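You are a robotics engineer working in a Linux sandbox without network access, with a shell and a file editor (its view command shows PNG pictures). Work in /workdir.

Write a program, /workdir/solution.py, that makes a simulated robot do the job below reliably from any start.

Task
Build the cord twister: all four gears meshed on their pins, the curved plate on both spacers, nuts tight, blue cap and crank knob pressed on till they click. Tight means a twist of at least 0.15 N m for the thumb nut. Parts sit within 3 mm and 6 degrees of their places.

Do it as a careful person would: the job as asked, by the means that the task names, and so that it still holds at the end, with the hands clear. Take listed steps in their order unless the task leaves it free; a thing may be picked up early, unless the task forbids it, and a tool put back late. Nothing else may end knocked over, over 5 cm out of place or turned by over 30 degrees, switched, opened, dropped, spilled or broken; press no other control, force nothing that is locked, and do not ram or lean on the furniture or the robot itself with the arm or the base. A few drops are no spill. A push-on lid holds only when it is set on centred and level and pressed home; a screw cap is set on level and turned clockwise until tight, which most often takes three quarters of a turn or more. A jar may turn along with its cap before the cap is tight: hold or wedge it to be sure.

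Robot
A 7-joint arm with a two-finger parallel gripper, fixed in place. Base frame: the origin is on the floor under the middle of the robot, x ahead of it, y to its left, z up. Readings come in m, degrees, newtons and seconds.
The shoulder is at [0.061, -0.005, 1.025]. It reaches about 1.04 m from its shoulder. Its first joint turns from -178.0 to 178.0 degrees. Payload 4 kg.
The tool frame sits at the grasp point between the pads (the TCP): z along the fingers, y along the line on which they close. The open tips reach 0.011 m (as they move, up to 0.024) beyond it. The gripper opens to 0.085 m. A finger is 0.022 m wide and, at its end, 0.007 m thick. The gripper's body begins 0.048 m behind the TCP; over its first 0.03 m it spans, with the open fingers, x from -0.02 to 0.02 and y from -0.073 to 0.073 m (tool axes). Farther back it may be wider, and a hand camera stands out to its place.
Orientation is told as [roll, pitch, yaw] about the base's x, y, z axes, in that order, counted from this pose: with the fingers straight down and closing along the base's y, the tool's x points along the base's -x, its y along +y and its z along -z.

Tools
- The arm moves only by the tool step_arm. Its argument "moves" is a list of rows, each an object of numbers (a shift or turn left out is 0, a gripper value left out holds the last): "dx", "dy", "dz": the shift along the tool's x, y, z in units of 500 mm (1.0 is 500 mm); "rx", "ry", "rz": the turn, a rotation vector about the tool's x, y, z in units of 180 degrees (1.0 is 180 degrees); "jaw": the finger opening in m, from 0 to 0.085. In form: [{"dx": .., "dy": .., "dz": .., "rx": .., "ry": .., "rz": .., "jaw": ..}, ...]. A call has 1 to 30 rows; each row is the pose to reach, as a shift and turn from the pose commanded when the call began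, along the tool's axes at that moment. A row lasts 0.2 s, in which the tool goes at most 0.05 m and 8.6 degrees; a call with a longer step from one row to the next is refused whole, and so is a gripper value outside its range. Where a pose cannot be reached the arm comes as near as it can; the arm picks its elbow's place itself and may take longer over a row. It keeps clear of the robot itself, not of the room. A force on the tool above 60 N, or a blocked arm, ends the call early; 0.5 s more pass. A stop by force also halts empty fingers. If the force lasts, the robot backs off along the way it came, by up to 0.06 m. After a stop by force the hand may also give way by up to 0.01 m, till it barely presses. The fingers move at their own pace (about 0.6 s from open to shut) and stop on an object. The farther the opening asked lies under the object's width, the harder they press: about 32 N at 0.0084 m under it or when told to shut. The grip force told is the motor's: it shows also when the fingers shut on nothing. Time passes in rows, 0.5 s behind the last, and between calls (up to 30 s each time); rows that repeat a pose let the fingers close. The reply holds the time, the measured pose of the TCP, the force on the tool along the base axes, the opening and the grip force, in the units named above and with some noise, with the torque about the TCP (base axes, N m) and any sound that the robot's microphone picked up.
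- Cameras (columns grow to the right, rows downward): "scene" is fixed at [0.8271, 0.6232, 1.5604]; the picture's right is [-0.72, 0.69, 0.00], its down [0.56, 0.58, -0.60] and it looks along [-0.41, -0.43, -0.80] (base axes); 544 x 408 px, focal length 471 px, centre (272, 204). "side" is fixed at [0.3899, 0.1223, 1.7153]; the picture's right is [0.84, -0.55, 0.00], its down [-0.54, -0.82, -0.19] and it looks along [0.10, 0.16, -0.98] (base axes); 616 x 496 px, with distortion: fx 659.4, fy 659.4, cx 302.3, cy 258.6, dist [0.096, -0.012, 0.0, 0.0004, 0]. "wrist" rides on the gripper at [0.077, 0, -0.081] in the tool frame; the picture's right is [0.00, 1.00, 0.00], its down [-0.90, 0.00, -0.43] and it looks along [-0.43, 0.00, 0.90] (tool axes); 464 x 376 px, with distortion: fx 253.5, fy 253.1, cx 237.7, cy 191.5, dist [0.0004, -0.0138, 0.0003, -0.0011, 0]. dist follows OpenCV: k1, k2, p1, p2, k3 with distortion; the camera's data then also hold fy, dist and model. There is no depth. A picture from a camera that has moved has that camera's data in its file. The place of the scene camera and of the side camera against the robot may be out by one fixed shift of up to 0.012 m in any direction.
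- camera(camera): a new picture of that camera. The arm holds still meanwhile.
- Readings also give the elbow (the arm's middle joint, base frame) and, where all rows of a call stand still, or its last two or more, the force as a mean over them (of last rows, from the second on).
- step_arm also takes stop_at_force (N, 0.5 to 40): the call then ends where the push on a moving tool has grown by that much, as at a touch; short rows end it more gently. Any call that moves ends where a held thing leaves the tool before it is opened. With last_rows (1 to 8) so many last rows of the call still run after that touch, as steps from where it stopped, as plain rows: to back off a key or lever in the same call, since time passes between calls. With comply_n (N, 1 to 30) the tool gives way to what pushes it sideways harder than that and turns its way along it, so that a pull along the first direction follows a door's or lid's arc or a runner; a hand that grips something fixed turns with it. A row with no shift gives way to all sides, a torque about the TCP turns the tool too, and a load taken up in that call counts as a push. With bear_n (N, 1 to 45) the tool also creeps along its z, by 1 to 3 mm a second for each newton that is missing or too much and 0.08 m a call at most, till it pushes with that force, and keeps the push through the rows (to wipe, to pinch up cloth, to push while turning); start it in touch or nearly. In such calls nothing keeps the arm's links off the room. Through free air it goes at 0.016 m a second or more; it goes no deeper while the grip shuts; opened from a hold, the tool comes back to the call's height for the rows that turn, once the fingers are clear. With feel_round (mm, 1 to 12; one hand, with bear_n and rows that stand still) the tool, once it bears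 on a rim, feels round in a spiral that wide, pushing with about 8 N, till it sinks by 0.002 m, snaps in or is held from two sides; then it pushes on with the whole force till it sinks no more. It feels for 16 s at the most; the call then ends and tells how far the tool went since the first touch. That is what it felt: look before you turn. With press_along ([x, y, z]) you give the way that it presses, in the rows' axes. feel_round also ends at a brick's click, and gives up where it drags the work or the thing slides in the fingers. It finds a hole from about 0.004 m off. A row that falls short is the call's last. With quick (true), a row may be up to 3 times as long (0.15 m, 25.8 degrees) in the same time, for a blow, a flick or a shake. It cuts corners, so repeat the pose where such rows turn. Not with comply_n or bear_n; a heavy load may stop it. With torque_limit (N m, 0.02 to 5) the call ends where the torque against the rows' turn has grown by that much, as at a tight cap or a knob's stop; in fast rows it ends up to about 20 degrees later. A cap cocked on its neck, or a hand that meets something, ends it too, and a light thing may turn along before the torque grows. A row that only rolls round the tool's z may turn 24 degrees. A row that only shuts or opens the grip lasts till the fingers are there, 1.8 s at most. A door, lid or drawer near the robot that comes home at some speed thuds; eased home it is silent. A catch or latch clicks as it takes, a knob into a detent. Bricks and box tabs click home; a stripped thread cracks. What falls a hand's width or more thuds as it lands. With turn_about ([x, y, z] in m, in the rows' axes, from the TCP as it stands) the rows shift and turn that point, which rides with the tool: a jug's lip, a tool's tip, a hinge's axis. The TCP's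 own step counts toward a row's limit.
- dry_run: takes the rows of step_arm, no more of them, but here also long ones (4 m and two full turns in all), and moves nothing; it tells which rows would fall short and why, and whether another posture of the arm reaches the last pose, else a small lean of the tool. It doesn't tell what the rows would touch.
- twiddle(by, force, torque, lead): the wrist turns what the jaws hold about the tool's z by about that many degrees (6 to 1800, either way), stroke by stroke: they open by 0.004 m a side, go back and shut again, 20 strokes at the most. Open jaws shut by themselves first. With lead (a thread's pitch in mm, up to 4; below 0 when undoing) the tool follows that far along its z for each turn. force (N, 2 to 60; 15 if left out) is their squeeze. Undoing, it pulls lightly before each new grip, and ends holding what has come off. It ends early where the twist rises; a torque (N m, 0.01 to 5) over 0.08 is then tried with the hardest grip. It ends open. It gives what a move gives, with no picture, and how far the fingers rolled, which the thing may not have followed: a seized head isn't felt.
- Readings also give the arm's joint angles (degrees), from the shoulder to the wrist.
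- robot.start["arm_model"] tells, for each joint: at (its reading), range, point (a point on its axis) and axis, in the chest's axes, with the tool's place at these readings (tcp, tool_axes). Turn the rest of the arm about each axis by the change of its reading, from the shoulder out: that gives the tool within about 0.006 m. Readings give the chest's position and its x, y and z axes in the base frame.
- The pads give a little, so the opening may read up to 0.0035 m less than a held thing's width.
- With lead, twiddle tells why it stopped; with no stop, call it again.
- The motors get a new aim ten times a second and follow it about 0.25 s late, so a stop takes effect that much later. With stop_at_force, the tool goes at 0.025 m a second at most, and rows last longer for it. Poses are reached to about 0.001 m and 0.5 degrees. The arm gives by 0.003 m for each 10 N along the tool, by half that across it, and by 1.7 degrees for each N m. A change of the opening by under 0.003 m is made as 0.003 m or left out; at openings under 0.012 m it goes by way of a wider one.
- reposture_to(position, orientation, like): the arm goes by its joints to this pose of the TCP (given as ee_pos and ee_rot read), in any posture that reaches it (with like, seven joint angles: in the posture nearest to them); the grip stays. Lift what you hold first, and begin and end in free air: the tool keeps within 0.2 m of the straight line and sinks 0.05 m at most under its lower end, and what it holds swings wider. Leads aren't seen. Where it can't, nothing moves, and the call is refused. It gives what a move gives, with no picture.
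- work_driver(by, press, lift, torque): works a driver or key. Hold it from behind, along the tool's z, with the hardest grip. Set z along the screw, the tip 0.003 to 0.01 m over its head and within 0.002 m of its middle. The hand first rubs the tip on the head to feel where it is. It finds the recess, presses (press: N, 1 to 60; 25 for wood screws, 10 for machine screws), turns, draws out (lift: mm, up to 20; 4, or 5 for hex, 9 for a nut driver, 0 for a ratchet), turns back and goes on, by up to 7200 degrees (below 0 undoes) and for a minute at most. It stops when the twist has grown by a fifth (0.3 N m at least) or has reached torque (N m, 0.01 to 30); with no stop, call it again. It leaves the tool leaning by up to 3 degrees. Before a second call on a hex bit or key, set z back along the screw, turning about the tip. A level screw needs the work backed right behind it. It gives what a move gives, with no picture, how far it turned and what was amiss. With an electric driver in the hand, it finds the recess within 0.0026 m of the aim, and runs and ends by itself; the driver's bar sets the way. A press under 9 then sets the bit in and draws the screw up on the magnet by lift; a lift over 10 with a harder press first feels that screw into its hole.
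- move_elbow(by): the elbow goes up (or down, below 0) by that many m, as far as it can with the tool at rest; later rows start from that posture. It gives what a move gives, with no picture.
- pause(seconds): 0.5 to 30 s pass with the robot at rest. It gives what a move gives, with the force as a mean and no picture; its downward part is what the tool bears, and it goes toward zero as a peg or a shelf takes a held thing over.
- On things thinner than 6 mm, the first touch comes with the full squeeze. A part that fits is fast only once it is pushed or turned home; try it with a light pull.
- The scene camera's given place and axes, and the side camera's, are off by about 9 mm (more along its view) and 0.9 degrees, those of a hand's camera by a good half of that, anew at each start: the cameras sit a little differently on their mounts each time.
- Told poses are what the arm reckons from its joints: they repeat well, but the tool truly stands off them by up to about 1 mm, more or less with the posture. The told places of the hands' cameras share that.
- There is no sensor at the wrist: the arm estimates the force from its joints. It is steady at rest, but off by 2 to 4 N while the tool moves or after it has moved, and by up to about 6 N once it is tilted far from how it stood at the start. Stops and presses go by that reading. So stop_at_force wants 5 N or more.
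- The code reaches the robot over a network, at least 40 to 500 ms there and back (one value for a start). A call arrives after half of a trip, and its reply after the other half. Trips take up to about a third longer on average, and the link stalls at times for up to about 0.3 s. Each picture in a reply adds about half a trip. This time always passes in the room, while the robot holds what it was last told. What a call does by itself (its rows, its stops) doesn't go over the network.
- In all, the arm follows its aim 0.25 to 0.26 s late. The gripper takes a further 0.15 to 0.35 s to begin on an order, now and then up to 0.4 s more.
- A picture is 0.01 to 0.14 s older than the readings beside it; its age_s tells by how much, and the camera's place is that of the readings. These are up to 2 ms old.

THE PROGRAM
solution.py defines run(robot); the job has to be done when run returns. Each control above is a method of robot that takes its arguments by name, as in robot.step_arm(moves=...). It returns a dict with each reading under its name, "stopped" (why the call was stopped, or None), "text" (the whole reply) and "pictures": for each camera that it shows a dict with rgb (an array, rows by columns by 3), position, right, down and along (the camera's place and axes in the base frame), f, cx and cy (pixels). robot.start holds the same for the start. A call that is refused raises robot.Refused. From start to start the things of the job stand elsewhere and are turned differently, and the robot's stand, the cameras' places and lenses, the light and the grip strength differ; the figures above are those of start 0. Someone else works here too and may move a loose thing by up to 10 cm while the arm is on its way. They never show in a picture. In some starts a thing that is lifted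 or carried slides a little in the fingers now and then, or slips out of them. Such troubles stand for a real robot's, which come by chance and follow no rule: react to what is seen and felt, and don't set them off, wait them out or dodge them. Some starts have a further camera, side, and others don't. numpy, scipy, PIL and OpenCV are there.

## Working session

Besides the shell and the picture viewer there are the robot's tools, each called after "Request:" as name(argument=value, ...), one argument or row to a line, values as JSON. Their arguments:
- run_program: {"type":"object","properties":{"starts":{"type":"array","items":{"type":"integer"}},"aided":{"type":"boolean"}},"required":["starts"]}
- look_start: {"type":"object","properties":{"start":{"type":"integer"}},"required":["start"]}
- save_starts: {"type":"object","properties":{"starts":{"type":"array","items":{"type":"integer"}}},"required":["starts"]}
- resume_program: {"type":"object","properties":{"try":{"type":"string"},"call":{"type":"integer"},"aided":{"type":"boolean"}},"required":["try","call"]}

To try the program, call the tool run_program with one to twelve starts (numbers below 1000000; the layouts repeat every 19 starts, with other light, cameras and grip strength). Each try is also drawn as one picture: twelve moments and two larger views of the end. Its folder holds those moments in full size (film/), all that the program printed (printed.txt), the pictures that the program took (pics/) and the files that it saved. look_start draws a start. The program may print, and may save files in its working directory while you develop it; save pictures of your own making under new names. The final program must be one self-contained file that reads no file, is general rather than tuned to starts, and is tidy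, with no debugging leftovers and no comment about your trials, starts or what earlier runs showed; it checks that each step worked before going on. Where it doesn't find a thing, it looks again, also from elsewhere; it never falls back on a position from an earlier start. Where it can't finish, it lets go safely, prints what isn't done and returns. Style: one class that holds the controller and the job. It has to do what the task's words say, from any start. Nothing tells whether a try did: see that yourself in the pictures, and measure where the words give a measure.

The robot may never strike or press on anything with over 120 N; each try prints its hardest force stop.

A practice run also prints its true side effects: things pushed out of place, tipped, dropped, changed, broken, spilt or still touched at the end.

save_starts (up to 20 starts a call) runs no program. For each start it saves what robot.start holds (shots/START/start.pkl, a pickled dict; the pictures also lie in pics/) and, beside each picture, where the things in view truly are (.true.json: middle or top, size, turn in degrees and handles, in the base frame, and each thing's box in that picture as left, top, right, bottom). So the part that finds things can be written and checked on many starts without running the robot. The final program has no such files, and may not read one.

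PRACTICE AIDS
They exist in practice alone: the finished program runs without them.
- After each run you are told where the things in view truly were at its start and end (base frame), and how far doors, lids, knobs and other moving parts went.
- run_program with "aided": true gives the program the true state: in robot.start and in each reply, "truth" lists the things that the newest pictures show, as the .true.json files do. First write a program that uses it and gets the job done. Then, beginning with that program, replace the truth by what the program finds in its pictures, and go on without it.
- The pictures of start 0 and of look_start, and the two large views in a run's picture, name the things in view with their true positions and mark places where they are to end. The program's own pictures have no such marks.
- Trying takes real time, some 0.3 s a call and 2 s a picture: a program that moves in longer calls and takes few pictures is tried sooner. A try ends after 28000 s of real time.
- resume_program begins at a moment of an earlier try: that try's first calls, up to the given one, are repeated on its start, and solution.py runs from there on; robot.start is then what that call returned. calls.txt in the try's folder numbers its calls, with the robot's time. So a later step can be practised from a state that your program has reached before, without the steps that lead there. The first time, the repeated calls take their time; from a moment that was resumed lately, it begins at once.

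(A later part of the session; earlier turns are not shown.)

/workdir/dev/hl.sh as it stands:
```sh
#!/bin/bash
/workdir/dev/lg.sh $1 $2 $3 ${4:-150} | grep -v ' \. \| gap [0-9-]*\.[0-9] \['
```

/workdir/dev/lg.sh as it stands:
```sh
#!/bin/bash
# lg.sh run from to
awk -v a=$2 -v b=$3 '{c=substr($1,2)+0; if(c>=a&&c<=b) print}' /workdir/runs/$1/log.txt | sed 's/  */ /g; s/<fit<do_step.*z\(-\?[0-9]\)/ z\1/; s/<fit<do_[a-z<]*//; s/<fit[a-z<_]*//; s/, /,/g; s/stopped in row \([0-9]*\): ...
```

View /workdir/runs/026_start318/film.png

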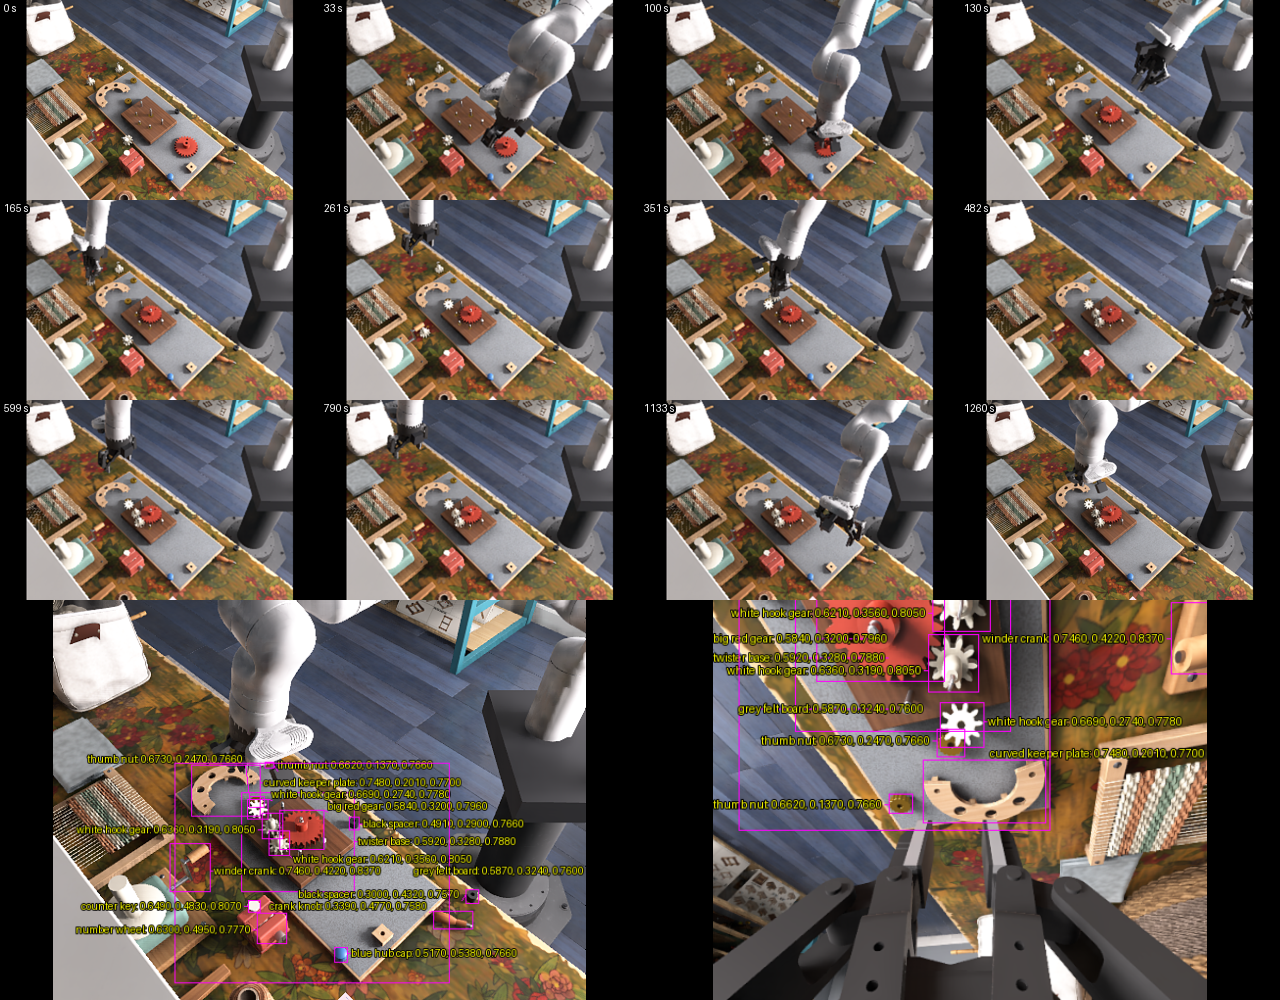

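```bash
cd /workdir && dev/hl.sh 026_start318 71 95 200; echo ...; dev/lg.sh 026_start318 240 430 220 | grep -vE "sweep" | head -130
```

```text
c71 t136 REFIT True [53. 55. 46. 47. 56. 65.] [-2.3 -1. 0.1] yaw 0.1 phase 0.1
c71 t136 SEEN p27 big red gear 0.67 [0.1 0.2 0.8] err [-3.7 -0.4 0.7] tilt 0/0 yaw -0.1
c71 t136 ==== STEP white hook gear 0 real 407
c80 t152 LOCATE p29 white hook gear 0.77 merit 1.47 err [-2.3 -0.7 1.5] tilt 0/0 yaw -0.3
c80 t152 PLAN 1.53 19/26 > 19/89 gap 11.00 fit t0 w14
c88 t168 PICK p31 0.78 moved [0.1 0.4 0. ] err [-2.2 -0.2 1.6] tilt 0/0 yaw -0.1 w 13.2 miss [-0.2 0. -0.7] [ 0.4 -0.1 -0.1]
c90 t173 #### RECOVER 1
...
c240 t438 REFIT True [57. 56. 53. 55. 64. 61.] [-1.3 -0.9 -0.3] yaw 0.5 phase -0.2
c240 t438 SEEN p84 white hook gear 0.70 [ 0.6 -0.1 0.8] err [-3.4 -0.5 0.7] tilt 1/0 yaw -0.1
c240 t438 ==== STEP white hook gear 2 real 937
c241 t440 . travel<close_views<locate z153.8 F [1.0,1.7,1.1] w85.1 q [12,25,-18,111,33,6,-25] 
c242 t443 . reposture<travel<close_views<locate<loca z150.9 F [0.8,-0.7,0.9] w85.1 q [31,37,2,75,0,54,-3] 
c243 t444 . travel<close_views<locate z152.1 F [0.0,0.2,0.3] w85.1 q [31,37,2,75,0,55,-3] 
c244 t446 . travel<close_views<locate z92.1 F [-0.5,0.6,1.1] w85.1 q [31,41,2,80,0,46,-3] 
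c246 t447 . close_views<locate<locate z92.7 F [-0.4,0.6,0.6] w85.1 q [25,40,1,81,-1,46,1] 
c248 t449 . close_views<locate<locate z92.3 F [-0.1,1.2,0.7] w85.1 q [20,41,0,80,-1,46,6] 
c249 t449 LOCATE p86 white hook gear 0.51 merit 0.87 err [ 21.2 -29.8 6. ] tilt 31/0 yaw 11.5
c250 t458 . travel<close_views<locate z61.7 F [1.3,0.8,0.4] w85.1 q [56,40,-3,89,5,38,-9] 
c252 t459 . close_views<locate<locate z62.4 F [0.0,0.3,1.0] w85.1 q [50,40,-5,89,5,38,-3] 
c254 t461 . close_views<locate<locate z63.1 F [-0.9,1.0,-0.1] w85.1 q [44,40,-6,89,4,38,1] 
c255 t461 LOCATE p89 white hook gear 0.18 merit 0.79 err [-183.3 153.1 -23.2] tilt 0/0 yaw 8.4
c256 t466 . travel<close_views<locate z82.2 F [-0.7,0.5,0.8] w85.1 q [44,38,-6,88,4,41,1] 
c257 t469 . travel<close_views<locate z84.5 F [0.6,-0.3,1.2] w85.1 q [23,69,2,22,0,67,-3] 
c258 t470 . travel<close_views<locate z58.7 F [-0.3,1.6,1.7] w85.1 q [23,69,2,27,0,62,-3] 
c260 t471 . close_views<locate<locate z53.8 F [0.2,1.5,1.4] w85.1 q [19,70,0,27,-1,62,0] 
c262 t473 . close_views<locate<locate z56.9 F [0.4,2.1,1.3] w85.1 q [15,69,0,28,-1,62,4] 
c263 t473 LOCATE p92 white hook gear 0.43 merit 0.79 err [228.3 20.9 -2.3] tilt 77/149 yaw -3.8
c264 t478 . travel<close_views<locate z82.7 F [0.7,0.7,0.7] w85.1 q [15,69,0,24,-1,65,4] 
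c265 t482 . travel<close_views<locate z84.4 F [0.5,0.5,0.1] w85.1 q [63,22,-7,119,9,27,-16] 
c266 t483 . travel<close_views<locate z60.9 F [-0.8,-0.3,1.4] w85.1 q [63,25,-6,120,10,22,-16] 
c268 t484 . close_views<locate<locate z62.0 F [-1.3,1.0,1.7] w85.1 q [54,25,-8,121,10,22,-9] 
c270 t486 . close_views<locate<locate z62.2 F [-0.7,-0.4,1.2] w85.1 q [45,25,-11,120,9,22,-2] 
c271 t486 LOCATE p95 white hook gear 0.11 merit 0.78 err [-336.2 67.8 -33.4] tilt 0/0 yaw 16.1
c272 t491 . travel<close_views<locate z81.4 F [-0.3,0.4,-0.6] w85.1 q [44,23,-12,119,8,26,-1] 
c273 t494 . travel<close_views<locate z82.6 F [-1.4,1.7,1.2] w85.1 q [16,68,1,26,0,61,-3] 
c274 t496 . travel<close_views<locate z58.3 F [0.9,1.5,-0.3] w85.1 q [16,69,1,30,0,56,-4] 
c276 t499 . close_views<locate<locate z53.3 F [0.5,1.1,1.6] w85.1 q [12,69,0,30,0,56,0] 
c278 t500 . close_views<locate<locate z55.5 F [0.0,2.6,1.0] w85.1 q [8,69,-1,31,0,55,4] 
c279 t500 LOCATE p98 white hook gear 0.39 merit 0.75 err [274.9 -69.9 -15.6] tilt 110/149 yaw -15.6
c280 t506 . travel<close_views<locate z51.0 F [-0.5,1.5,1.6] w85.1 q [19,68,1,33,0,54,-4] 
c282 t508 . close_views<locate<locate z52.2 F [0.4,1.4,1.6] w85.1 q [15,68,0,33,0,54,0] 
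c284 t509 . close_views<locate<locate z50.5 F [0.2,1.6,1.8] w85.1 q [11,68,-1,34,0,52,4] 
c285 t509 LOCATE p101 white hook gear 0.43 merit 0.69 err [260.6 -9.6 -3.8] tilt 73/149 yaw 3.5
c285 t509 #### RECOVER 1
c286 t514 . rise<recover<recover<do_step z82.4 F [0.7,0.3,1.6] w85.1 q [11,66,-1,32,0,57,4] 
c312 t537 REFIT True [59. 61. 56. 62. 53. 46.] [1.7 1. 0.7] yaw -0.4 phase 0.1
c312 t537 STOCK acer:68/83@300,430 acer:63/85@489,288 nut:69/78@660,136 cap:68/75@515,537 nut:61/82@671,245 late:56/83@728,218 knob:58/72@309,485 gear:54/50@663,278 acer:50/44@649,264 acer:41/52@667,338 acer:53/38@621,38
c313 t568 . travel<close_views<seen_at z64.7 F [1.1,1.6,1.7] w85.1 q [61,35,26,121,37,-15,-48] 
c315 t570 . close_views<seen_at<seen_at z65.9 F [1.2,1.4,0.5] w85.1 q [52,34,23,121,42,-17,-47] 
c317 t571 . close_views<seen_at<seen_at z65.9 F [1.1,2.8,0.9] w85.1 q [44,35,22,121,49,-20,-47] 
c318 t571 REFIT True [56. 53. 50. 44. 63. 61.] [-1.7 -1.1 -0.3] yaw 0.5 phase -0.3
c318 t571 SEEN p118 white hook gear 0.07 [ 0.4 -0.1 -0.6] err [-40.4 14.4 -0.4] tilt 3/0 yaw 11.4
c319 t575 . travel<close_views<locate z153.5 F [1.3,1.8,0.1] w85.1 q [6,25,-29,115,72,9,-62] 
c320 t579 . reposture<travel<close_views<locate<loca z151.0 F [-0.8,0.7,0.3] w85.1 q [31,37,2,76,0,54,-4] 
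c321 t580 . travel<close_views<locate z152.5 F [-1.1,1.1,-0.1] w85.1 q [30,37,2,75,0,54,-3] 
c322 t582 . travel<close_views<locate z92.9 F [0.2,-0.2,0.9] w85.1 q [30,41,1,80,0,46,-3] 
c324 t583 . close_views<locate<locate z93.0 F [-0.8,0.5,1.3] w85.1 q [25,40,1,81,-1,45,0] 
c326 t585 . close_views<locate<locate z92.4 F [0.3,1.0,-0.2] w85.1 q [20,41,0,80,-1,46,5] 
c327 t585 LOCATE p120 white hook gear 0.49 merit 1.05 err [ 21.3 -29.8 5.4] tilt 31/0 yaw 11.5
c327 t585 #### RECOVER 2
c328 t592 . rise<recover<recover<do_step z92.5 F [0.3,0.9,-0.2] w85.1 q [20,41,0,80,-1,46,5] 
c354 t616 REFIT True [60. 56. 62. 67. 61. 48.] [1.6 1. 0.5] yaw -0.4 phase 0.2
c354 t616 STOCK acer:78/88@299,430 acer:65/86@489,288 cap:69/82@515,536 nut:71/78@660,136 late:60/84@728,218 nut:63/78@670,245 knob:63/75@308,484 gear:54/44@663,278 acer:47/49@661,255 acer:43/49@679,256 gear:38/38@884,29
c355 t649 . travel<close_views<seen_at z64.5 F [1.0,2.1,0.4] w85.1 q [56,34,20,121,27,-14,-37] 
c357 t650 . close_views<seen_at<seen_at z65.4 F [0.6,1.4,0.5] w85.1 q [47,34,16,121,33,-15,-36] 
c359 t652 . close_views<seen_at<seen_at z66.5 F [0.9,1.0,1.8] w85.1 q [36,33,11,121,40,-16,-36] 
c360 t652 REFIT True [56. 53. 52. 44. 63. 59.] [-1.7 -1. -0.6] yaw 0.5 phase -0.3
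c360 t652 SEEN p137 white hook gear 0.07 [ 0.1 -1.2 -0.7] err [-40.4 14.6 -0.6] tilt 3/0 yaw 9.0
c361 t655 . travel<close_views<locate z152.4 F [0.9,1.2,1.2] w85.1 q [12,24,-20,115,48,5,-40] 
c362 t659 . reposture<travel<close_views<locate<loca z151.8 F [-0.3,-0.5,0.5] w85.1 q [31,37,2,75,0,54,-3] 
c363 t660 . travel<close_views<locate z151.8 F [-0.6,0.4,0.2] w85.1 q [31,37,2,76,0,54,-3] 
c364 t662 . travel<close_views<locate z93.2 F [-0.7,-0.4,0.8] w85.1 q [31,41,2,80,0,46,-3] 
c366 t663 . close_views<locate<locate z92.0 F [-0.7,1.8,0.8] w85.1 q [25,40,1,81,-1,45,1] 
c368 t665 . close_views<locate<locate z91.9 F [-0.9,0.8,1.5] w85.1 q [20,41,0,80,-1,46,6] 
c369 t665 LOCATE p139 white hook gear 0.51 merit 1.00 err [ 21.2 -29.9 6.6] tilt 32/0 yaw 11.6
c369 t665 PLAN 1.39 -21/95 > 9/61 gap 11.00 fit t0 w14
c370 t672 . travel<reach_for<pick z105.1 F [0.0,0.5,0.1] w85.1 q [20,40,0,79,-1,48,5] 
c371 t676 . travel<reach_for<pick z104.4 F [-1.5,-0.9,1.7] w24.9 q [34,58,-9,45,29,81,76] 
c372 t677 . travel<reach_for<pick z93.1 F [-0.8,0.5,0.3] w24.9 q [34,59,-9,45,29,80,75] 
c374 t678 . reach_for<pick<pick z78.9 F [-2.3,1.1,1.4] w24.9 q [32,59,-9,47,30,77,76] 
c375 t681 . reach_for<pick<pick z43.2 F [-2.0,1.2,2.8] w24.9 q [32,61,-8,49,30,73,74] 
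c376 t682 . set_jaw<pick<pick z43.3 F [-2.1,1.1,2.8] w0.0 q [32,61,-8,49,30,73,74] 
c377 t684 . set_jaw<pick<pick z43.3 F [-2.0,1.3,2.7] w24.9 q [32,61,-8,49,30,73,74] 
c377 t684 PICK p141 0.61 moved [1. 1.3 0. ] err [ 22.1 -28.6 6.6] tilt 32/0 yaw 12.0 w 24.9 miss [-0. 0.1 0.1] [-0.1 0.1 -0.2]
c377 t684 #### RECOVER 3
c378 t685 . rise<recover<recover<do_step z94.7 F [-1.4,-0.5,0.1] w24.9 q [32,59,-9,46,29,79,77] 
c405 t712 REFIT True [58. 59. 53. 58. 55. 57.] [1.9 0.8 0.5] yaw -0.5 phase 0.3
c405 t712 STOCK acer:75/80@299,430 acer:64/83@489,287 cap:65/79@515,537 late:50/90@728,218 nut:63/76@660,136 nut:53/86@669,246 knob:56/72@309,485 acer:50/50@645,254 gear:48/52@663,279 acer:53/42@625,386 acer:45/45@687,26
c406 t746 . travel<close_views<seen_at z65.6 F [0.6,1.2,1.5] w85.1 q [61,35,26,121,36,-15,-48] 
c408 t748 . close_views<seen_at<seen_at z65.7 F [0.0,2.3,1.8] w85.1 q [52,34,24,122,42,-18,-47] 
c410 t749 . close_views<seen_at<seen_at z66.0 F [0.0,1.9,2.0] w85.1 q [43,34,21,121,49,-20,-48] 
c411 t749 REFIT True [58. 53. 51. 49. 62. 59.] [-1.7 -0.9 -0.6] yaw 0.5 phase -0.2
c411 t749 SEEN p157 white hook gear 0.08 [-0. -0.8 -0.8] err [-40.4 14.7 -0.8] tilt 2/0 yaw 10.0
c412 t753 . travel<close_views<locate z153.4 F [1.1,0.6,-1.3] w85.1 q [3,26,-33,115,70,10,-60] 
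c413 t758 . reposture<travel<close_views<locate<loca z152.1 F [-0.6,1.4,0.7] w85.1 q [31,37,2,76,0,54,-4] 
c414 t759 . travel<close_views<locate z152.0 F [-1.3,2.1,1.1] w85.1 q [30,37,2,76,0,54,-3] 
c415 t760 . travel<close_views<locate z92.8 F [-0.5,0.1,0.9] w85.1 q [30,41,1,80,0,46,-3] 
c417 t762 . close_views<locate<locate z92.2 F [-1.1,1.7,-0.1] w85.1 q [25,40,1,81,0,46,0] 
c419 t764 . close_views<locate<locate z92.4 F [0.0,2.1,0.2] w85.1 q [20,41,0,80,-1,46,5] 
c420 t764 LOCATE p159 white hook gear 0.51 merit 1.00 err [ 21.4 -29.9 6.3] tilt 31/0 yaw 11.6
c420 t764 PLAN 1.39 -21/93 > 9/60 gap 11.00 fit t0 w14
c421 t771 . travel<reach_for<pick z104.7 F [-0.9,0.7,0.8] w85.1 q [20,40,0,79,-1,48,5] 
c422 t775 . travel<reach_for<pick z104.8 F [-2.2,-0.3,1.0] w24.9 q [33,58,-9,44,29,81,75] 
c423 t776 . travel<reach_for<pick z93.5 F [-2.3,0.6,0.6] w24.9 q [34,60,-9,43,29,81,75] 
c425 t778 . reach_for<pick<pick z78.5 F [-1.4,2.7,1.4] w24.9 q [32,60,-8,46,29,78,75] 
c426 t780 . reach_for<pick<pick z42.8 F [-1.9,1.4,1.3] w24.9 q [32,62,-8,48,29,74,73] 
c427 t781 . set_jaw<pick<pick z42.8 F [-2.4,1.4,1.6] w0.0 q [32,62,-8,47,29,75,74] 
c428 t783 . set_jaw<pick<pick z42.9 F [-2.4,1.4,1.5] w24.9 q [32,62,-8,47,29,75,74] 
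c428 t783 PICK p161 0.62 moved [1.3 0.6 0. ] err [ 22.7 -29.3 6.3] tilt 31/0 yaw 11.6 w 24.9 miss [ 0.8 0.2 -0.1] [-0.1 0. 0.1]
c428 t783 #### RECOVER 4
c429 t784 . rise<recover<recover<do_step z95.1 F [-1.9,1.1,0.1] w24.9 q [32,59,-9,43,29,81,76] 
```

```bash
cd /workdir && cat src/j_plan.py; cat src/d_kit.py
```

```text
# ---------------------------------------------------------------- room for the hand

def relief_of(table, parts, under=None):
    """The heights of the parts' skins, over those of another map."""
    heights = np.zeros(MAP_SIZE[::-1], np.float32) if under is None else under.copy()
    for part in parts:
        points = apply(inverse(table) @ part.pose, part.kind.skin)
        np.maximum.at(heights, cells_of(points), points[:, 2])
    return heights


def ground_of(table, board, base):
    """The heights of the table, the board and the base's top."""
    points = apply(table, MAP_GRID)
    heights = np.where(within(board, BOARD_SIZE, points), BOARD_HEIGHT, 0)
    return np.float32(np.where(within(base, BASE_SIZE, points), base[2, 3] - table[2, 3], heights))


def clutter_of(heights, known):
    """What was measured over and above the known things.  Behind the board, all that wasn't
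    seen counts as tall."""
    over = (heights > cv2.dilate(known, disc(3)) + 5 * MM).astype(np.uint8)
    over = cv2.morphologyEx(over, cv2.MORPH_OPEN, np.ones((3, 3), np.uint8), anchor=(1, 1))
    _, labels, stats, _ = cv2.connectedComponentsWithStats(over)
    over &= (stats[:, cv2.CC_STAT_AREA] > 30)[labels]
    unseen = (np.isnan(heights) & (MAP_GRID[..., 1] > 0.15)).astype(np.uint8)
    unseen = cv2.morphologyEx(unseen, cv2.MORPH_OPEN, disc(4))
    measured = cv2.medianBlur(np.nan_to_num(heights), 3)
    return np.float32(np.where(unseen, 0.09, np.where(over, measured, 0)))


def relief_points(relief, middle, floor):
    """Points within the things that stand higher than floor, round a point of the map."""
    near = (np.linalg.norm((MAP_GRID - middle)[..., :2], axis=2) < 0.1) & (relief > floor)
    return np.vstack([MAP_GRID[near] + (floor + share * (relief[near, None] - floor)) * UP
                      for share in (0.25, 0.5, 0.75, 1)])


def make_room(table, relief, shoulder, margin=1):
    """The relief, widened for the fingers, for their comfort and for the bulk behind them."""
    return Record(to_map=inverse(table), shoulder=shoulder, bare=relief,
                  tight=cv2.dilate(relief, disc(margin)), loose=cv2.dilate(relief, disc(3)),
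                  wide=cv2.dilate(relief, disc(6)))


def finger_points(opening, blocks=5):
    """Points along the edges of the fingers."""
    points = []
    for index, (half, outline) in enumerate(finger_blocks(opening)[:blocks]):
        corners = cv2.convexHull(np.float32(outline))[:, 0]
        if index > 2:
            corners = cv2.approxPolyDP(corners, 1.0, True)[:, 0]
        ring = [a + t * (b - a) for a, b in zip(corners, np.roll(corners, -1, 0))
                for t in np.linspace(0, 1, int(np.linalg.norm(b - a) / 7) + 1, endpoint=False)]
        points += [(x, side * y, z) for x in np.linspace(-half, half, 5 if index == 0 else 3)
                   for y, z in ring for side in (-1, 1)]
    return np.array(points) * MM


def bulk_points():
    """Points on the gripper's body, the wrist and the camera."""
    body = [radius * direction(a) + z * UP for a in range(0, 360, 24)
            for radius, z in ((24, -50), (39, -68), (40, -95), (45, -130), (48, -180), (48, -240),
                              (50, -300))]
    camera = [MOUNT[:3, 3] / MM + (x, y, z) for x in (-30, -10, 10, 25) for y in (-26, -9, 9, 26)
              for z in (8, -18, -45)]
    return np.array(body + camera) * MM


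BULK = bulk_points()


def headroom(poses, points, to_map, *reliefs):
    """For each relief and pose, how far the lowest of the points is over the relief."""
    poses = np.float32(to_map @ poses)
    spots = np.float32(points) @ poses[:, :3, :3].transpose(0, 2, 1) + poses[:, None, :3, 3]
    cells = cells_of(spots)
    return [(spots[..., 2] - relief[cells]).min(1) for relief in reliefs]


def lean_of(poses):
    return np.degrees(np.arccos(np.clip(-poses[..., 2, 2], -1, 1)))


def hand_cost(poses, fingers, room):
    """How awkward each tool pose is; infinite where the hand has no room or can't get there."""
    tight, loose = headroom(poses, fingers, room.to_map, room.tight, room.loose)
    bulk, = headroom(poses, BULK, room.to_map, room.wide)
    cost = np.full(len(poses), np.inf)
    free = (tight > 1.2 * MM) & (bulk > 5 * MM)
    if free.any():
        strain, _ = postures(poses[free], room.shoulder)
        cost[free] = np.where(strain < 1, strain, np.inf)
    return (cost + (lean_of(poses) / 55) ** 2 + 0.4 * (loose < 0)
            + np.clip(0.3 - tight / (8 * MM), 0, 1) + np.clip(0.6 - bulk / (30 * MM), 0, 1))


# ---------------------------------------------------------------- choosing a grasp

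def side_grasps(part_kind):
    """Ways to hold a part across its axis, closing along y: poses of the tool, and costs."""
    low, high = part_kind.grip
    line = np.c_[np.zeros((40, 2)), np.linspace(low, high, 40)]
    tip = tip_reach(part_kind.width)
    corners = finger_points(part_kind.width, 2)
    floor = low if part_kind.teeth in (10, 24) else -np.inf
    poses, costs = [], []
    for lean in np.unique(np.outer((-1, 1), (0, 10, 20, 30, 37, 45, 53, 60, 75, 90, 105, 120))):
        axes = tool_axes(0, lean)
        for x in np.arange(-7.5, 8, 2.5) * MM:
            for z in np.arange(low - (6.5 if part_kind is NUT else 1.5) * MM, high, 1.25 * MM):
                pose = frame([x, 0, z] - tip * axes[:, 2], axes)
                across, _, ahead = apply(inverse(pose), line).T
                on_pad = (np.abs(across) < 9.5 * MM) & (ahead < tip - MM)
                length = on_pad.mean() * (high - low)
                if length > 2.5 * MM and apply(pose, corners)[:, 2].min() > floor:
                    poses.append(pose)
                    costs.append(7 * MM / min(length, 14 * MM)
                                 + (across[on_pad].mean() / (10 * MM)) ** 2
                                 + (4 * MM / (tip - ahead[on_pad].mean())) ** 2 / 4)
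    return np.array(poses), np.array(costs)


def cross_grasps(heights, width, depths, leans, cost):
    """Ways to hold a lying part from above, at these heights on its axis, with the fingertips
    so many millimetres beyond the axis."""
    ways = list(product(heights, depths, leans, (-1, 1)))
    poses = [frame(height * UP, tool_axes(0, side * lean))
             @ frame((depth * MM - tip_reach(width)) * UP) for height, depth, lean, side in ways]
    return np.array(poses), np.array([cost + 0.35 * (max(depths) - way[1]) for way in ways])


def end_grasps(part_kind):
    """Ways to hold a lying part by its two ends, even askew."""
    length, faces = part_kind.top, (1.5, 3.5) if part_kind is KNOB else 2.5
    poses, costs = [], []
    for skew, x, depth, flip in product((0, -8, 8, -16, 16), range(-6, 7), (4, 6), (0, 180)):
        pose = (frame(length / 2 * UP, turn([90, 0, 0]) @ tool_axes(flip + skew))
                @ frame([x * MM, 0, depth * MM - tip_reach(length)]))
        off = (np.abs(apply(inverse(pose), [0 * UP, length * UP])[:, 0]) / MM - faces).max()
        if off < 8:
            poses.append(pose)
            costs.append(2.5 + (max(off, 0) / 5) ** 2 + (skew / 20) ** 2 + 0.2 * (depth < 5))
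    return np.array(poses), np.array(costs)


def grasp_family(poses, costs, places, width, gap):
    """Each way of holding at each place, given with its cost; the fingers open by gap more."""
    return Record(poses=np.concatenate([place @ poses for place, _ in places]),
                  costs=np.concatenate([costs + cost for _, cost in places]),
                  style=np.tile(np.arange(len(poses)), len(places)), width=width, gap=gap)


def grasp_families(part):
    """The grasps that a part offers, as poses of the tool in the part's frame."""
    part_kind = part.kind
    poses, costs = side_grasps(part_kind)
    level = heading(part.pose[2, :2])
    places = [(spin(level + a), 0.0) for a in range(0, 360, 15)]
    if part_kind is PLATE:
        places = [(spin(a) @ frame([0, 52.8 * MM, 0]) @ spin(flip), 0.5 * (a != 0))
                  for a in np.arange(-3, 4) * 22.5 for flip in (0, 180)]
    if part_kind is KNOB:
        costs = costs + 0.5 * (poses[:, 2, 0] > 0)
    families = [grasp_family(poses, costs + extra, places, part_kind.width, gap)
                for gap, extra in ((11 * MM, 0.0), (6 * MM, 0.4))]
    if is_lying(part):
        places = [(spin(level + a), 0.0) for a in range(0, 360, 3)]
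        heights = np.interp((0.15, 0.5), (0, 1), part_kind.grip)
        shallow = cross_grasps(heights, part_kind.width, (1, 2, 3), [90], 2.6)
        families += [grasp_family(*shallow, places, part_kind.width, 6 * MM),
                     grasp_family(*end_grasps(part_kind), places[::2], part_kind.top, 8 * MM)]
        if part_kind is KNOB:
            by_neck = cross_grasps([KNOB_NECK], KNOB_NECK_WIDTH, (4, 2), (90, 105, 120), 2.2)
            families.append(grasp_family(*by_neck, places, KNOB_NECK_WIDTH, 8 * MM))
    return families


def holding_points(family, gap):
    return np.r_[finger_points(family.width + gap), finger_points(family.width, 1)]


def best_move(part, families, targets, target_costs, room, steepest=62):
    """The best way to carry a part to one of the targets, which all have the same tilt."""
    best = None
    for family in families if np.isfinite(target_costs).any() else ():
        here, there = part.pose @ family.poses, targets[0] @ family.poses
        usable = np.flatnonzero((np.abs(here[:, 2, 1]) < 0.33) & (np.abs(there[:, 2, 1]) < 0.33)
                                & (lean_of(here) < 62) & (lean_of(there) < steepest))
        if not len(usable):
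            continue
        costs = (family.costs[usable] + 2 * np.abs(here[usable, 2, 1])
                 + hand_cost(here[usable], holding_points(family, family.gap), room))
        bounds = costs + (lean_of(there[usable]) / 55) ** 2 + target_costs.min()
        fingers, tries = holding_points(family, RELEASE_GAP), np.zeros(len(family.style), int)
        for i in np.argsort(bounds):
            if bounds[i] >= (best.cost - 0.1 if best else np.inf) or tries.sum() > 150:
                break
            grasp, style = family.poses[usable[i]], family.style[usable[i]]
            if tries[style] < 2:
                tries[style] += 1
                totals = costs[i] + target_costs + hand_cost(targets @ grasp, fingers, room)
                if totals.min() < (best.cost if best else np.inf):
                    best = Record(cost=totals.min(), grasp=grasp, target=targets[totals.argmin()],
                                  width=family.width, gap=family.gap)
    return best


def seat_targets(part_kind, place):
    """The turns in which a part may be put on its seat, with their costs."""
    step = 360 if part_kind is PLATE else 36 if part_kind is HOOK_GEAR else 10
    angles = np.arange(0, 360, step)
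    costs = (wrap(angles) / 90) ** 4 if part_kind is RED_GEAR else 0.0 * angles
    return np.array([place @ spin(a) for a in angles]), costs


def free_spots(table, board, relief, part_kind):
    """Points on the felt with room round them for a part, and their costs."""
    radius = part_kind.top / 2 if part_kind is KNOB else part_kind.radius
    felt = within(board, BOARD_SIZE, apply(table, MAP_GRID), -radius - 6 * MM)
    room = cv2.distanceTransform(np.uint8(relief < BOARD_HEIGHT + MM), cv2.DIST_L2, 3) * CELL
    room = np.where(felt, np.minimum(room - radius, 45 * MM), 0)
    spots = []
    while room.max() > 12 * MM and len(spots) < 10:
        at = np.unravel_index(room.argmax(), room.shape)
        spots.append((apply(table, MAP_GRID[at] + BOARD_HEIGHT * UP), 1 - room[at] / (45 * MM)))
        room[np.linalg.norm(MAP_GRID - MAP_GRID[at], axis=2) < 25 * MM] = 0
    return spots


def resting_targets(part, tilt, spots, room):
    """Poses in which to set a part down at this tilt, with their costs."""
    axis = part.pose[:3, 2]
    level = swing(axis, turn(tilt * direction(heading(axis) + 90)) @ UP) @ part.pose[:3, :3]
    turned = [resting(part.kind, np.zeros(3), turn([0, 0, a]) @ level) for a in range(0, 360, 20)]
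    targets = np.array([shifted(pose, spot) for spot, _ in spots for pose in turned])
    costs = np.repeat([cost for _, cost in spots], len(turned))
    if tilt == 90:
        costs += np.min([hand_cost(righting_grasps(part.kind, targets, lean),
                                   finger_points(part.kind.width + 11 * MM), room)
                         for lean in ((45,) if part.kind is KNOB else (55, -35))], 0)
    return targets, costs


def righting_grasps(part_kind, poses, lean):
    """For each pose of a lying part, a tool pose that comes at it from the side of its top."""
    grasps = []
    for pose in poses:
        axes = tool_axes(heading(pose[:3, 2]) + 180 * (lean < 0), lean)
        middle = apply(pose, part_kind.grip.mean() * UP)
        grasps.append(frame(middle - tip_reach(part_kind.width) * axes[:, 2], axes))
    return np.array(grasps)


def plan_move(part, place, room, spots):
    """How to bring a part to its seat or, failing that, to where it can be taken better."""
    twins = [part]
    if part.kind is SPACER and tilt_of(part.pose) > 50:
        twins.append(Record(kind=SPACER, pose=part.pose @ SPACER_FLIP))
    families = [grasp_families(twin) for twin in twins]

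    def best_of(targets_for, steepest, way):
        moves = [(best_move(twin, family, *targets_for(twin), room, steepest), twin)
                 for twin, family in zip(twins, families)]
        moves = [Record(**vars(move), start=twin.pose, way=way) for move, twin in moves if move]
        return min(moves, key=lambda move: move.cost, default=None)

    steepest = 62 if part.kind is KNOB else 32
    move = best_of(lambda twin: seat_targets(twin.kind, place), steepest, "fit")
    for tilt in part.kind.rests[:2] if spots else ():
        if not move or move.cost > 4:
            other = best_of(lambda twin: resting_targets(twin, tilt, spots, room), 62, "stage")
            move = other if not move or other and other.cost < move.cost - 1.5 else move
    return move


def plan_drag(part, room, heights):
    """How to slide a lying part, under the half-open fingertips, to where it can be taken."""
    width, level = part.kind.width, heading(part.pose[2, :2])
    paths = np.array([[shifted(part.pose, way * MM * direction(a))
                       for way in np.linspace(0, length, 6)]
                      for length in (15, 25, 40, 60) for a in range(0, 360, 15)])
    gaps, = headroom(paths[:, 1:].reshape(-1, 4, 4), part.kind.skin[::3], room.to_map, room.bare)
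    ends = room.to_map @ paths[:, -1] @ np.r_[part.kind.middle, 1]
    seen = cv2.blur(np.float32(heights > -5 * MM), (21, 21))[cells_of(ends)]
    paths = paths[(np.abs(gaps - MM) < 3.5 * MM).reshape(-1, 5).all(1) & (seen > 0.8)]
    if not is_lying(part) or not len(paths):
        return None

    def ways_along(poses, opening, depth, gap):
        ways, _ = cross_grasps([np.interp(0.3, (0, 1), part.kind.grip)], opening, [depth], [90], 0)
        ways = np.concatenate([spin(level + a) @ ways for a in range(0, 360, 5)])
        ways = ways[lean_of(part.pose @ ways) < 35]
        tools = (poses[:, :, None] @ ways).reshape(-1, 4, 4)
        costs = hand_cost(tools, finger_points(opening + gap), room) + 2 * np.abs(tools[:, 2, 1])
        return ways, costs.reshape(len(poses), -1, len(ways)).max(1)

    ways, costs = ways_along(paths, 0.8 * width, -0.3 * width / MM, 0)
    costs += 2 * ways_along(paths[:, -1:], width, 3, 11 * MM)[1].min(1, keepdims=True)
    costs += np.linalg.norm(paths[:, -1, :3, 3] - part.pose[:3, 3], axis=1)[:, None] / (100 * MM)
    path, way = np.unravel_index(costs.argmin(), costs.shape)
    if np.isinf(costs[path, way]):
        return None
    return Record(cost=costs[path, way], grasp=ways[way], start=part.pose, target=paths[path, -1],
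                  width=0.8 * width, gap=0, way="drag")

# ---------------------------------------------------------------- the kit

BOARD_SIZE = np.array([500, 210]) * MM
BOARD_HEIGHT = 9.2 * MM
BASE_SIZE = np.array([158.8, 122.9]) * MM
BASE_HEIGHT = 22 * MM
AXLE = np.array([0, -12.0])
GEAR_PINS = [AXLE + 51.8 * direction(a)[:2] for a in (45, 90, 135)]
STUDS = [AXLE + 54.0 * direction(a)[:2] for a in (-3, 183)]
CRANK_HOLE = np.array([24.5, 0, 10])

BOARD_SLAB = [slab(box_outline(*BOARD_SIZE / MM), 0, BOARD_HEIGHT / MM, 0.5)]
BASE_SLAB = [slab(box_outline(*BASE_SIZE / MM), -22, 0, 1.1)]
AXLE_SOLIDS = [lathe([(9, 0), (9, 0.4)], [(9, 0.4)], AXLE),
               lathe([(4, 0.4), (4, 28), (3, 29), (3, 36), (2, 37)],
                     [(4, 28), (3, 36), (2, 37)], AXLE)]
PIN_SOLIDS = [[lathe([(6, 0), (6, 0.4)], [(6, 0.4)], at),
               lathe([(2.95, 0.4), (2.95, 14.8), (2, 15.8)], [(2.95, 14.8), (2, 15.8)], at)]
              for at in GEAR_PINS]
STUD_SOLIDS = [[lathe([(2.9, 0), (2.9, 29), (2, 30)],
                      [(2.9, 0), (2.9, 20), (2.9, 29), (2, 30)], at)]
               for at in STUDS]
BASE_SOLIDS = BASE_SLAB + AXLE_SOLIDS + sum(PIN_SOLIDS + STUD_SOLIDS, [])


def skin_of(solids):
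    """Points about a millimetre apart on the surface of the solids."""
    span = np.arange(-80, 80.1) * MM
    low, high = min(solid.low for solid in solids), max(solid.high for solid in solids)
    levels = np.linspace(low + 0.1 * MM, high - 0.1 * MM, int((high - low) / MM))
    grid = np.stack(np.meshgrid(span, span, levels), -1)
    filled = inside(solids, grid)
    return grid[filled & ~ndimage.binary_erosion(filled)], grid[ndimage.binary_erosion(filled)]


def kind(name, count, solids, colour, grip, width, rests, tilts, teeth=0, rough=None, hull=()):
    """A kind of part, standing on z = 0.

    colour is a mean and a spread of tints, grip the span of heights that the pads may hold,
    rests its tilts on level ground and tilts all that it may have.  rough is a plainer shape
    for the first search, and hull what else takes up room.
    """
    bulk = solids + list(hull)
    skin, body = skin_of(bulk)
    body = body[inside(solids, body)]
    return Record(name=name, count=count, solids=solids, rough=rough or solids, bulk=bulk,
                  colour=np.array(colour, np.float32), grip=np.array(grip) * MM, width=width * MM,
                  rests=rests, tilts=tilts, teeth=teeth, skin=skin, middle=UP * body.mean(0),
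                  core=body[np.random.default_rng(0).choice(len(body), 60)],
                  top=max(solid.high for solid in bulk), radius=np.hypot(*skin[:, :2].T).max())


def plate_outline():
    arc = np.array([direction(a)[:2] for a in np.linspace(-14.6, 194.6, 22)])
    return np.r_[67.9 * arc, 37.7 * arc[::-1]]


def knurl_outline():
    return np.array([(11.9 if i % 2 else 13.6) * direction(11.25 * i)[:2] for i in range(32)])


RED_GEAR = kind(
    "big red gear", 1,
    [prism(toothed(24, [(32.5, 3.0), (35.8, 2.2), (38.75, 0.9)]), 0, 10,
           [(*CRANK_HOLE[:2], 3.2)], gap=2.5),
     lathe([(11, 10), (11, 28)], [(11, 10), (11, 28), (4.2, 28)])],
    [(0.9, 0.05, -0.1), (0.35, 0.15, 0.8)], (11.5, 28), 22, [0], (0, 8, 14, 22), teeth=24)
HOOK_GEAR = kind(
    "white hook gear", 3,
    [prism(toothed(10, [(11.5, 2.0), (15, 2.1), (17.8, 0.9)]), 0, 9.3, gap=2),
     lathe([(6.95, 9.3), (6.95, 24.3), (4, 29)], [(6.95, 24.3), (4, 29)])],
    [(0.03, 0.08, 0.28), (0.12, 0.15, 0.45)], (10.8, 24), 14,
    [0], (0, 20, 40, 75, 105), teeth=10,
    hull=[lathe([(1.5, 29), (1.5, 33), (6, 38), (6, 43), (3, 46)])])
SPACER = kind(
    "black spacer", 2,
    [lathe([(8.5, 0), (8.5, 14)], [(8.5, 0), (3.35, 0), (8.5, 14), (3.35, 14)])],
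    [(0.02, 0, -0.8), (0.13, 0.15, 0.5)], (0, 14), 17, [0, 90], (0, 25, 45, 65, 90))
PLATE = kind(
    "curved plate", 1,
    [prism(plate_outline(), 0, 6, [(*(at - AXLE), 7.7) for at in GEAR_PINS]
           + [(*(at - AXLE), 3.55) for at in STUDS], gap=2.5)],
    [(0.17, 0.22, 0.3), (0.12, 0.14, 0.4)], (0, 6), 30.2, [0], (0, 5, 11))
NUT_COLLAR = lathe([(7.5, 0), (7.5, 5)], [(7.5, 0), (3.35, 0)])
NUT = kind(
    "thumb nut", 2, [prism(knurl_outline(), 5, 14, [(0, 0, 3.35)], gap=2), NUT_COLLAR],
    [(0.25, 0.95, -0.6), (0.15, 0.35, 0.8)], (5, 14), 26.6,
    [0, 90, 180], (0, 18, 36, 54, 72, 90, 125, 160, 180), teeth=16,
    rough=[lathe([(12.9, 5), (12.9, 14)], [(12.9, 5), (12.9, 14), (3.35, 14)]), NUT_COLLAR])
CAP = kind(
    "blue hub cap", 1,
    [lathe([(9.5, 0), (9.5, 12.1), (6.5, 13.7), (3.3, 14.7), (0, 15)],
           [(9.5, 0), (3.2, 0), (9.5, 12.1)])],
    [(-0.45, -0.33, 0), (0.25, 0.2, 0.8)], (0, 12), 19,
    [0, 90], (0, 25, 50, 70, 90, 125, 160))
KNOB = kind(
    "crank knob", 1,
    [lathe([(2, 0), (2.9, 1), (2.9, 9)], [(2, 0)]),
     lathe([(5.1, 9), (4.2, 23.7), (8.4, 37.6), (8.55, 49.5), (8.1, 56), (4.2, 60.2)],
           [(5.1, 9), (4.2, 60.2)])],
    [(0.43, 0.4, -0.15), (0.15, 0.17, 0.7)], (37, 56), 17, [90], (58, 70, 80, 90, 100))
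KNOB_NECK, KNOB_NECK_WIDTH = 16 * MM, 10.2 * MM
SPACER_FLIP = frame(SPACER.top * UP, turn([180, 0, 0]))
PINS = Record(skin=skin_of(BASE_SOLIDS[1:])[0])
KINDS = [RED_GEAR, HOOK_GEAR, SPACER, PLATE, NUT, CAP, KNOB]


def seat(at, height, angle=0.0):
    """A place on the base, from millimetres."""
    return frame(np.r_[at[:2], height] * MM, turn([0, 0, angle]))


def seat_of(part_kind, slot, phase):
    """Where a part belongs on the base, when the red gear is turned by phase."""
    if part_kind is HOOK_GEAR:
        toward = heading(GEAR_PINS[slot] - AXLE)
        return seat(GEAR_PINS[slot], 0.4, toward + 162 + 2.4 * (toward - phase))
    if part_kind is KNOB:
        return seat(AXLE + CRANK_HOLE[0] * direction(phase)[:2], 1.4)
    if part_kind is RED_GEAR:
        return seat(AXLE, 0.4, phase)
    if part_kind is SPACER or part_kind is NUT:
        return seat(STUDS[slot], 0 if part_kind is SPACER else 20)
    return seat(AXLE, 14 if part_kind is PLATE else 29)
```

```bash
cd /workdir && grep -hE "(LOCATE|PICK).*(hook gear|red gear)" runs/0*/log.txt | grep -oE "tilt [0-9]+/[0-9]+" | cut -d/ -f2 | sort -n | uniq -c | tr '\n' ';'; echo; grep -lE "slipped" runs/*/printed.txt | while read f; do echo $f $(grep slipped $f | cut -d: -f1 | tr '\n' ','); done; ls runs | wc -l; cat src/e_search.py | sed -n 33,144p
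```

```text
    284 0;     10 10;      3 19;      7 20;      9 22;     12 23;      6 24;      4 26;      6 27;      2 28;      4 149;
runs/011_start1/printed.txt curved plate,
runs/012_start121/printed.txt thumb nut,
runs/012_start122/printed.txt crank knob,crank knob,
runs/016_start190/printed.txt crank knob,crank knob,
runs/016_start192/printed.txt big red gear,
runs/017_start222/printed.txt thumb nut,
runs/017_start226/printed.txt black spacer,
runs/023_start229/printed.txt black spacer,
runs/023_start230/printed.txt thumb nut,
runs/023_start232/printed.txt big red gear,big red gear,
runs/023_start234/printed.txt thumb nut,
runs/023_start235/printed.txt crank knob,
runs/024_start306/printed.txt white hook gear,
runs/025_start318/printed.txt crank knob,
runs/026_start318/printed.txt white hook gear,
runs/026_start322/printed.txt blue hub cap,
146
    return np.where(in_sight(view, spots), np.array(maps), 0.15).astype(np.float32)


def attitudes(part_kind):
    """Rotations that sample the ways in which a part may rest."""
    step = 10 if part_kind is KNOB else 20
    phases = {10: (0, 9, 18, 27), 24: (0, 5, 10)}.get(part_kind.teeth, [0])
    found = []
    for tilt in part_kind.tilts:
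        count = max(1, int(round(360 * np.sin(np.radians(tilt)) / step)))
        count = max(count, 8) if 0 < tilt < 180 else count
        found += [turn(tilt * direction(a)) @ turn([0, 0, phase])
                  for a in np.arange(count) * 360 / count for phase in phases]
    return found


def resting(part_kind, spot, rotation):
    """The pose of a part that is turned so, with its middle over a spot on level ground."""
    lowest = (part_kind.skin @ rotation[2]).min()
    return frame(spot - rotation @ part_kind.middle * [1, 1, 0] - lowest * UP, rotation)


def search_poses(views, part_kind, poses, spread):
    """Each pose, shifted by up to spread to where it best explains the pictures, after its
    score; the best come first."""
    steps = [np.linspace(-s, s, 2 * int(round(s / (1.2 * MM))) + 1) for s in spread]
    middle = np.mean([apply(pose, part_kind.middle) for pose in poses], 0)
    places = middle + np.stack(np.meshgrid(*steps), -1).reshape(-1, 3)
    size = np.linalg.norm(part_kind.skin - part_kind.middle, axis=1).max()
    looks = []
    for view in views:
        centre = np.round(project(view, middle))
        shifts = np.round(project(view, places) - centre).astype(int)
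        slack = np.abs(shifts).max()
        extent = int(1.5 * size * view.focal[0] / apply(inverse(view.pose), middle)[2]) + 3
        maps = clue_maps(view, part_kind, centre, extent + slack)
        windows = np.lib.stride_tricks.sliding_window_view(maps, (2 * slack + 1,) * 2, (1, 2))
        looks.append((view, centre, shifts + slack, extent, windows))
    results = []
    for pose in poses:
        total = 0
        for view, centre, shifts, extent, windows in looks:
            local = inverse(view.pose) @ pose
            uv, normal = trace(view, local, visible_edges(part_kind.rough, inverse(local)[:3, 3]))
            bins = np.round(np.arctan2(normal[:, 1], normal[:, 0]) * 8 / np.pi).astype(int) % 8
            core = pixels(view, apply(local, part_kind.core))
            for layer, spots, weight in ((bins, uv, 1.0), (8, core, 0.5)):
                x, y = np.clip(np.round(spots - centre).astype(int) + extent, 0, 2 * extent).T
                total = total + weight * windows[layer, y, x].mean(0)[shifts[:, 1], shifts[:, 0]]
        best = total.argmax()
        results.append((total[best] / len(views), shifted(pose, places[best] - middle)))
    return sorted(results, key=lambda result: -result[0])


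FREE = (3, 3, 3, 8, 8, 10)
LEVEL = (3, 3, 1, 0.01, 0.01, 10)


def refine_pose(views, part_kind, pose, sigma, reaches=(3.5, 2.5, 2, 1.5, 1.5), solids=None,
                pivot=None):
    """Fits a part's pose to the edges.  Returns it with a score between 0 and about 1.
    sigma tells how far it may shift and turn in the pivot's frame."""
    pivot = frame(apply(pose, part_kind.middle)) if pivot is None else pivot
    solids = solids or part_kind.solids

    def posed(values):
        return nudged(pivot, values) @ inverse(pivot) @ pose

    def layout(values):
        return [(view, solids, inverse(view.pose) @ posed(values)) for view in views]

    values, shares = fit_edges(layout, np.zeros(6), sigma, reaches)
    if np.isnan(shares).all():
        return pose, 0.0
    colour = []
    for view, _, local in layout(values):
        core = apply(local, part_kind.core)
        uv = pixels(view, core)
        uv = uv[in_sight(view, uv, core[:, 2])]
        if len(uv):
            colour.append(likeness(sample(view.rgb, uv[None]), view.white, part_kind).mean())
    return posed(values), np.nanmean(shares) + 0.3 * (np.mean(colour or [0]) - 0.5)


def farthest(part_kind, a, b):
    """The longest way that a point of a part goes from one pose to another."""
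    return np.linalg.norm(apply(b - a, part_kind.skin), axis=1).max()


def fit_part(views, part_kind, pose, sigma):
    """As refine_pose, but it also tries the turns that bring small details into place."""
    if part_kind is NUT:
        pose, _ = refine_pose(views, NUT, pose, sigma, (3.5, 2.5, 2), NUT.rough)
        return max((refine_pose(views, NUT, pose @ spin(a), sigma, (2, 1.5, 1.5))
                    for a in (0, 7.5, 15)), key=lambda fit: fit[1])
    pose, score = refine_pose(views, part_kind, pose, sigma)
    if part_kind is RED_GEAR:
        pose = max((pose @ spin(a) for a in range(0, 360, 15)),
                   key=lambda turned: crank_hole_shade(views, turned))
    return pose, score


def crank_hole_shade(views, gear):
    """How much darker than its rim the place is where this pose has the red gear's crank hole."""
    shades = []
    for view in views:
        rings = [circle(r * MM, CRANK_HOLE[2] * MM, CRANK_HOLE[:2] * MM)[:, :3] for r in (1.5, 5.5)]
        inner, outer = (project(view, apply(gear, ring)) for ring in rings)
        if in_sight(view, outer).all():
            hole, rim = (sample(view.rgb, uv[None])[0, :, 0] + 10 for uv in (inner, outer))
            shades.append(np.log(np.percentile(rim, 30) / hole.mean()))
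    return np.mean(shades or [0])
```

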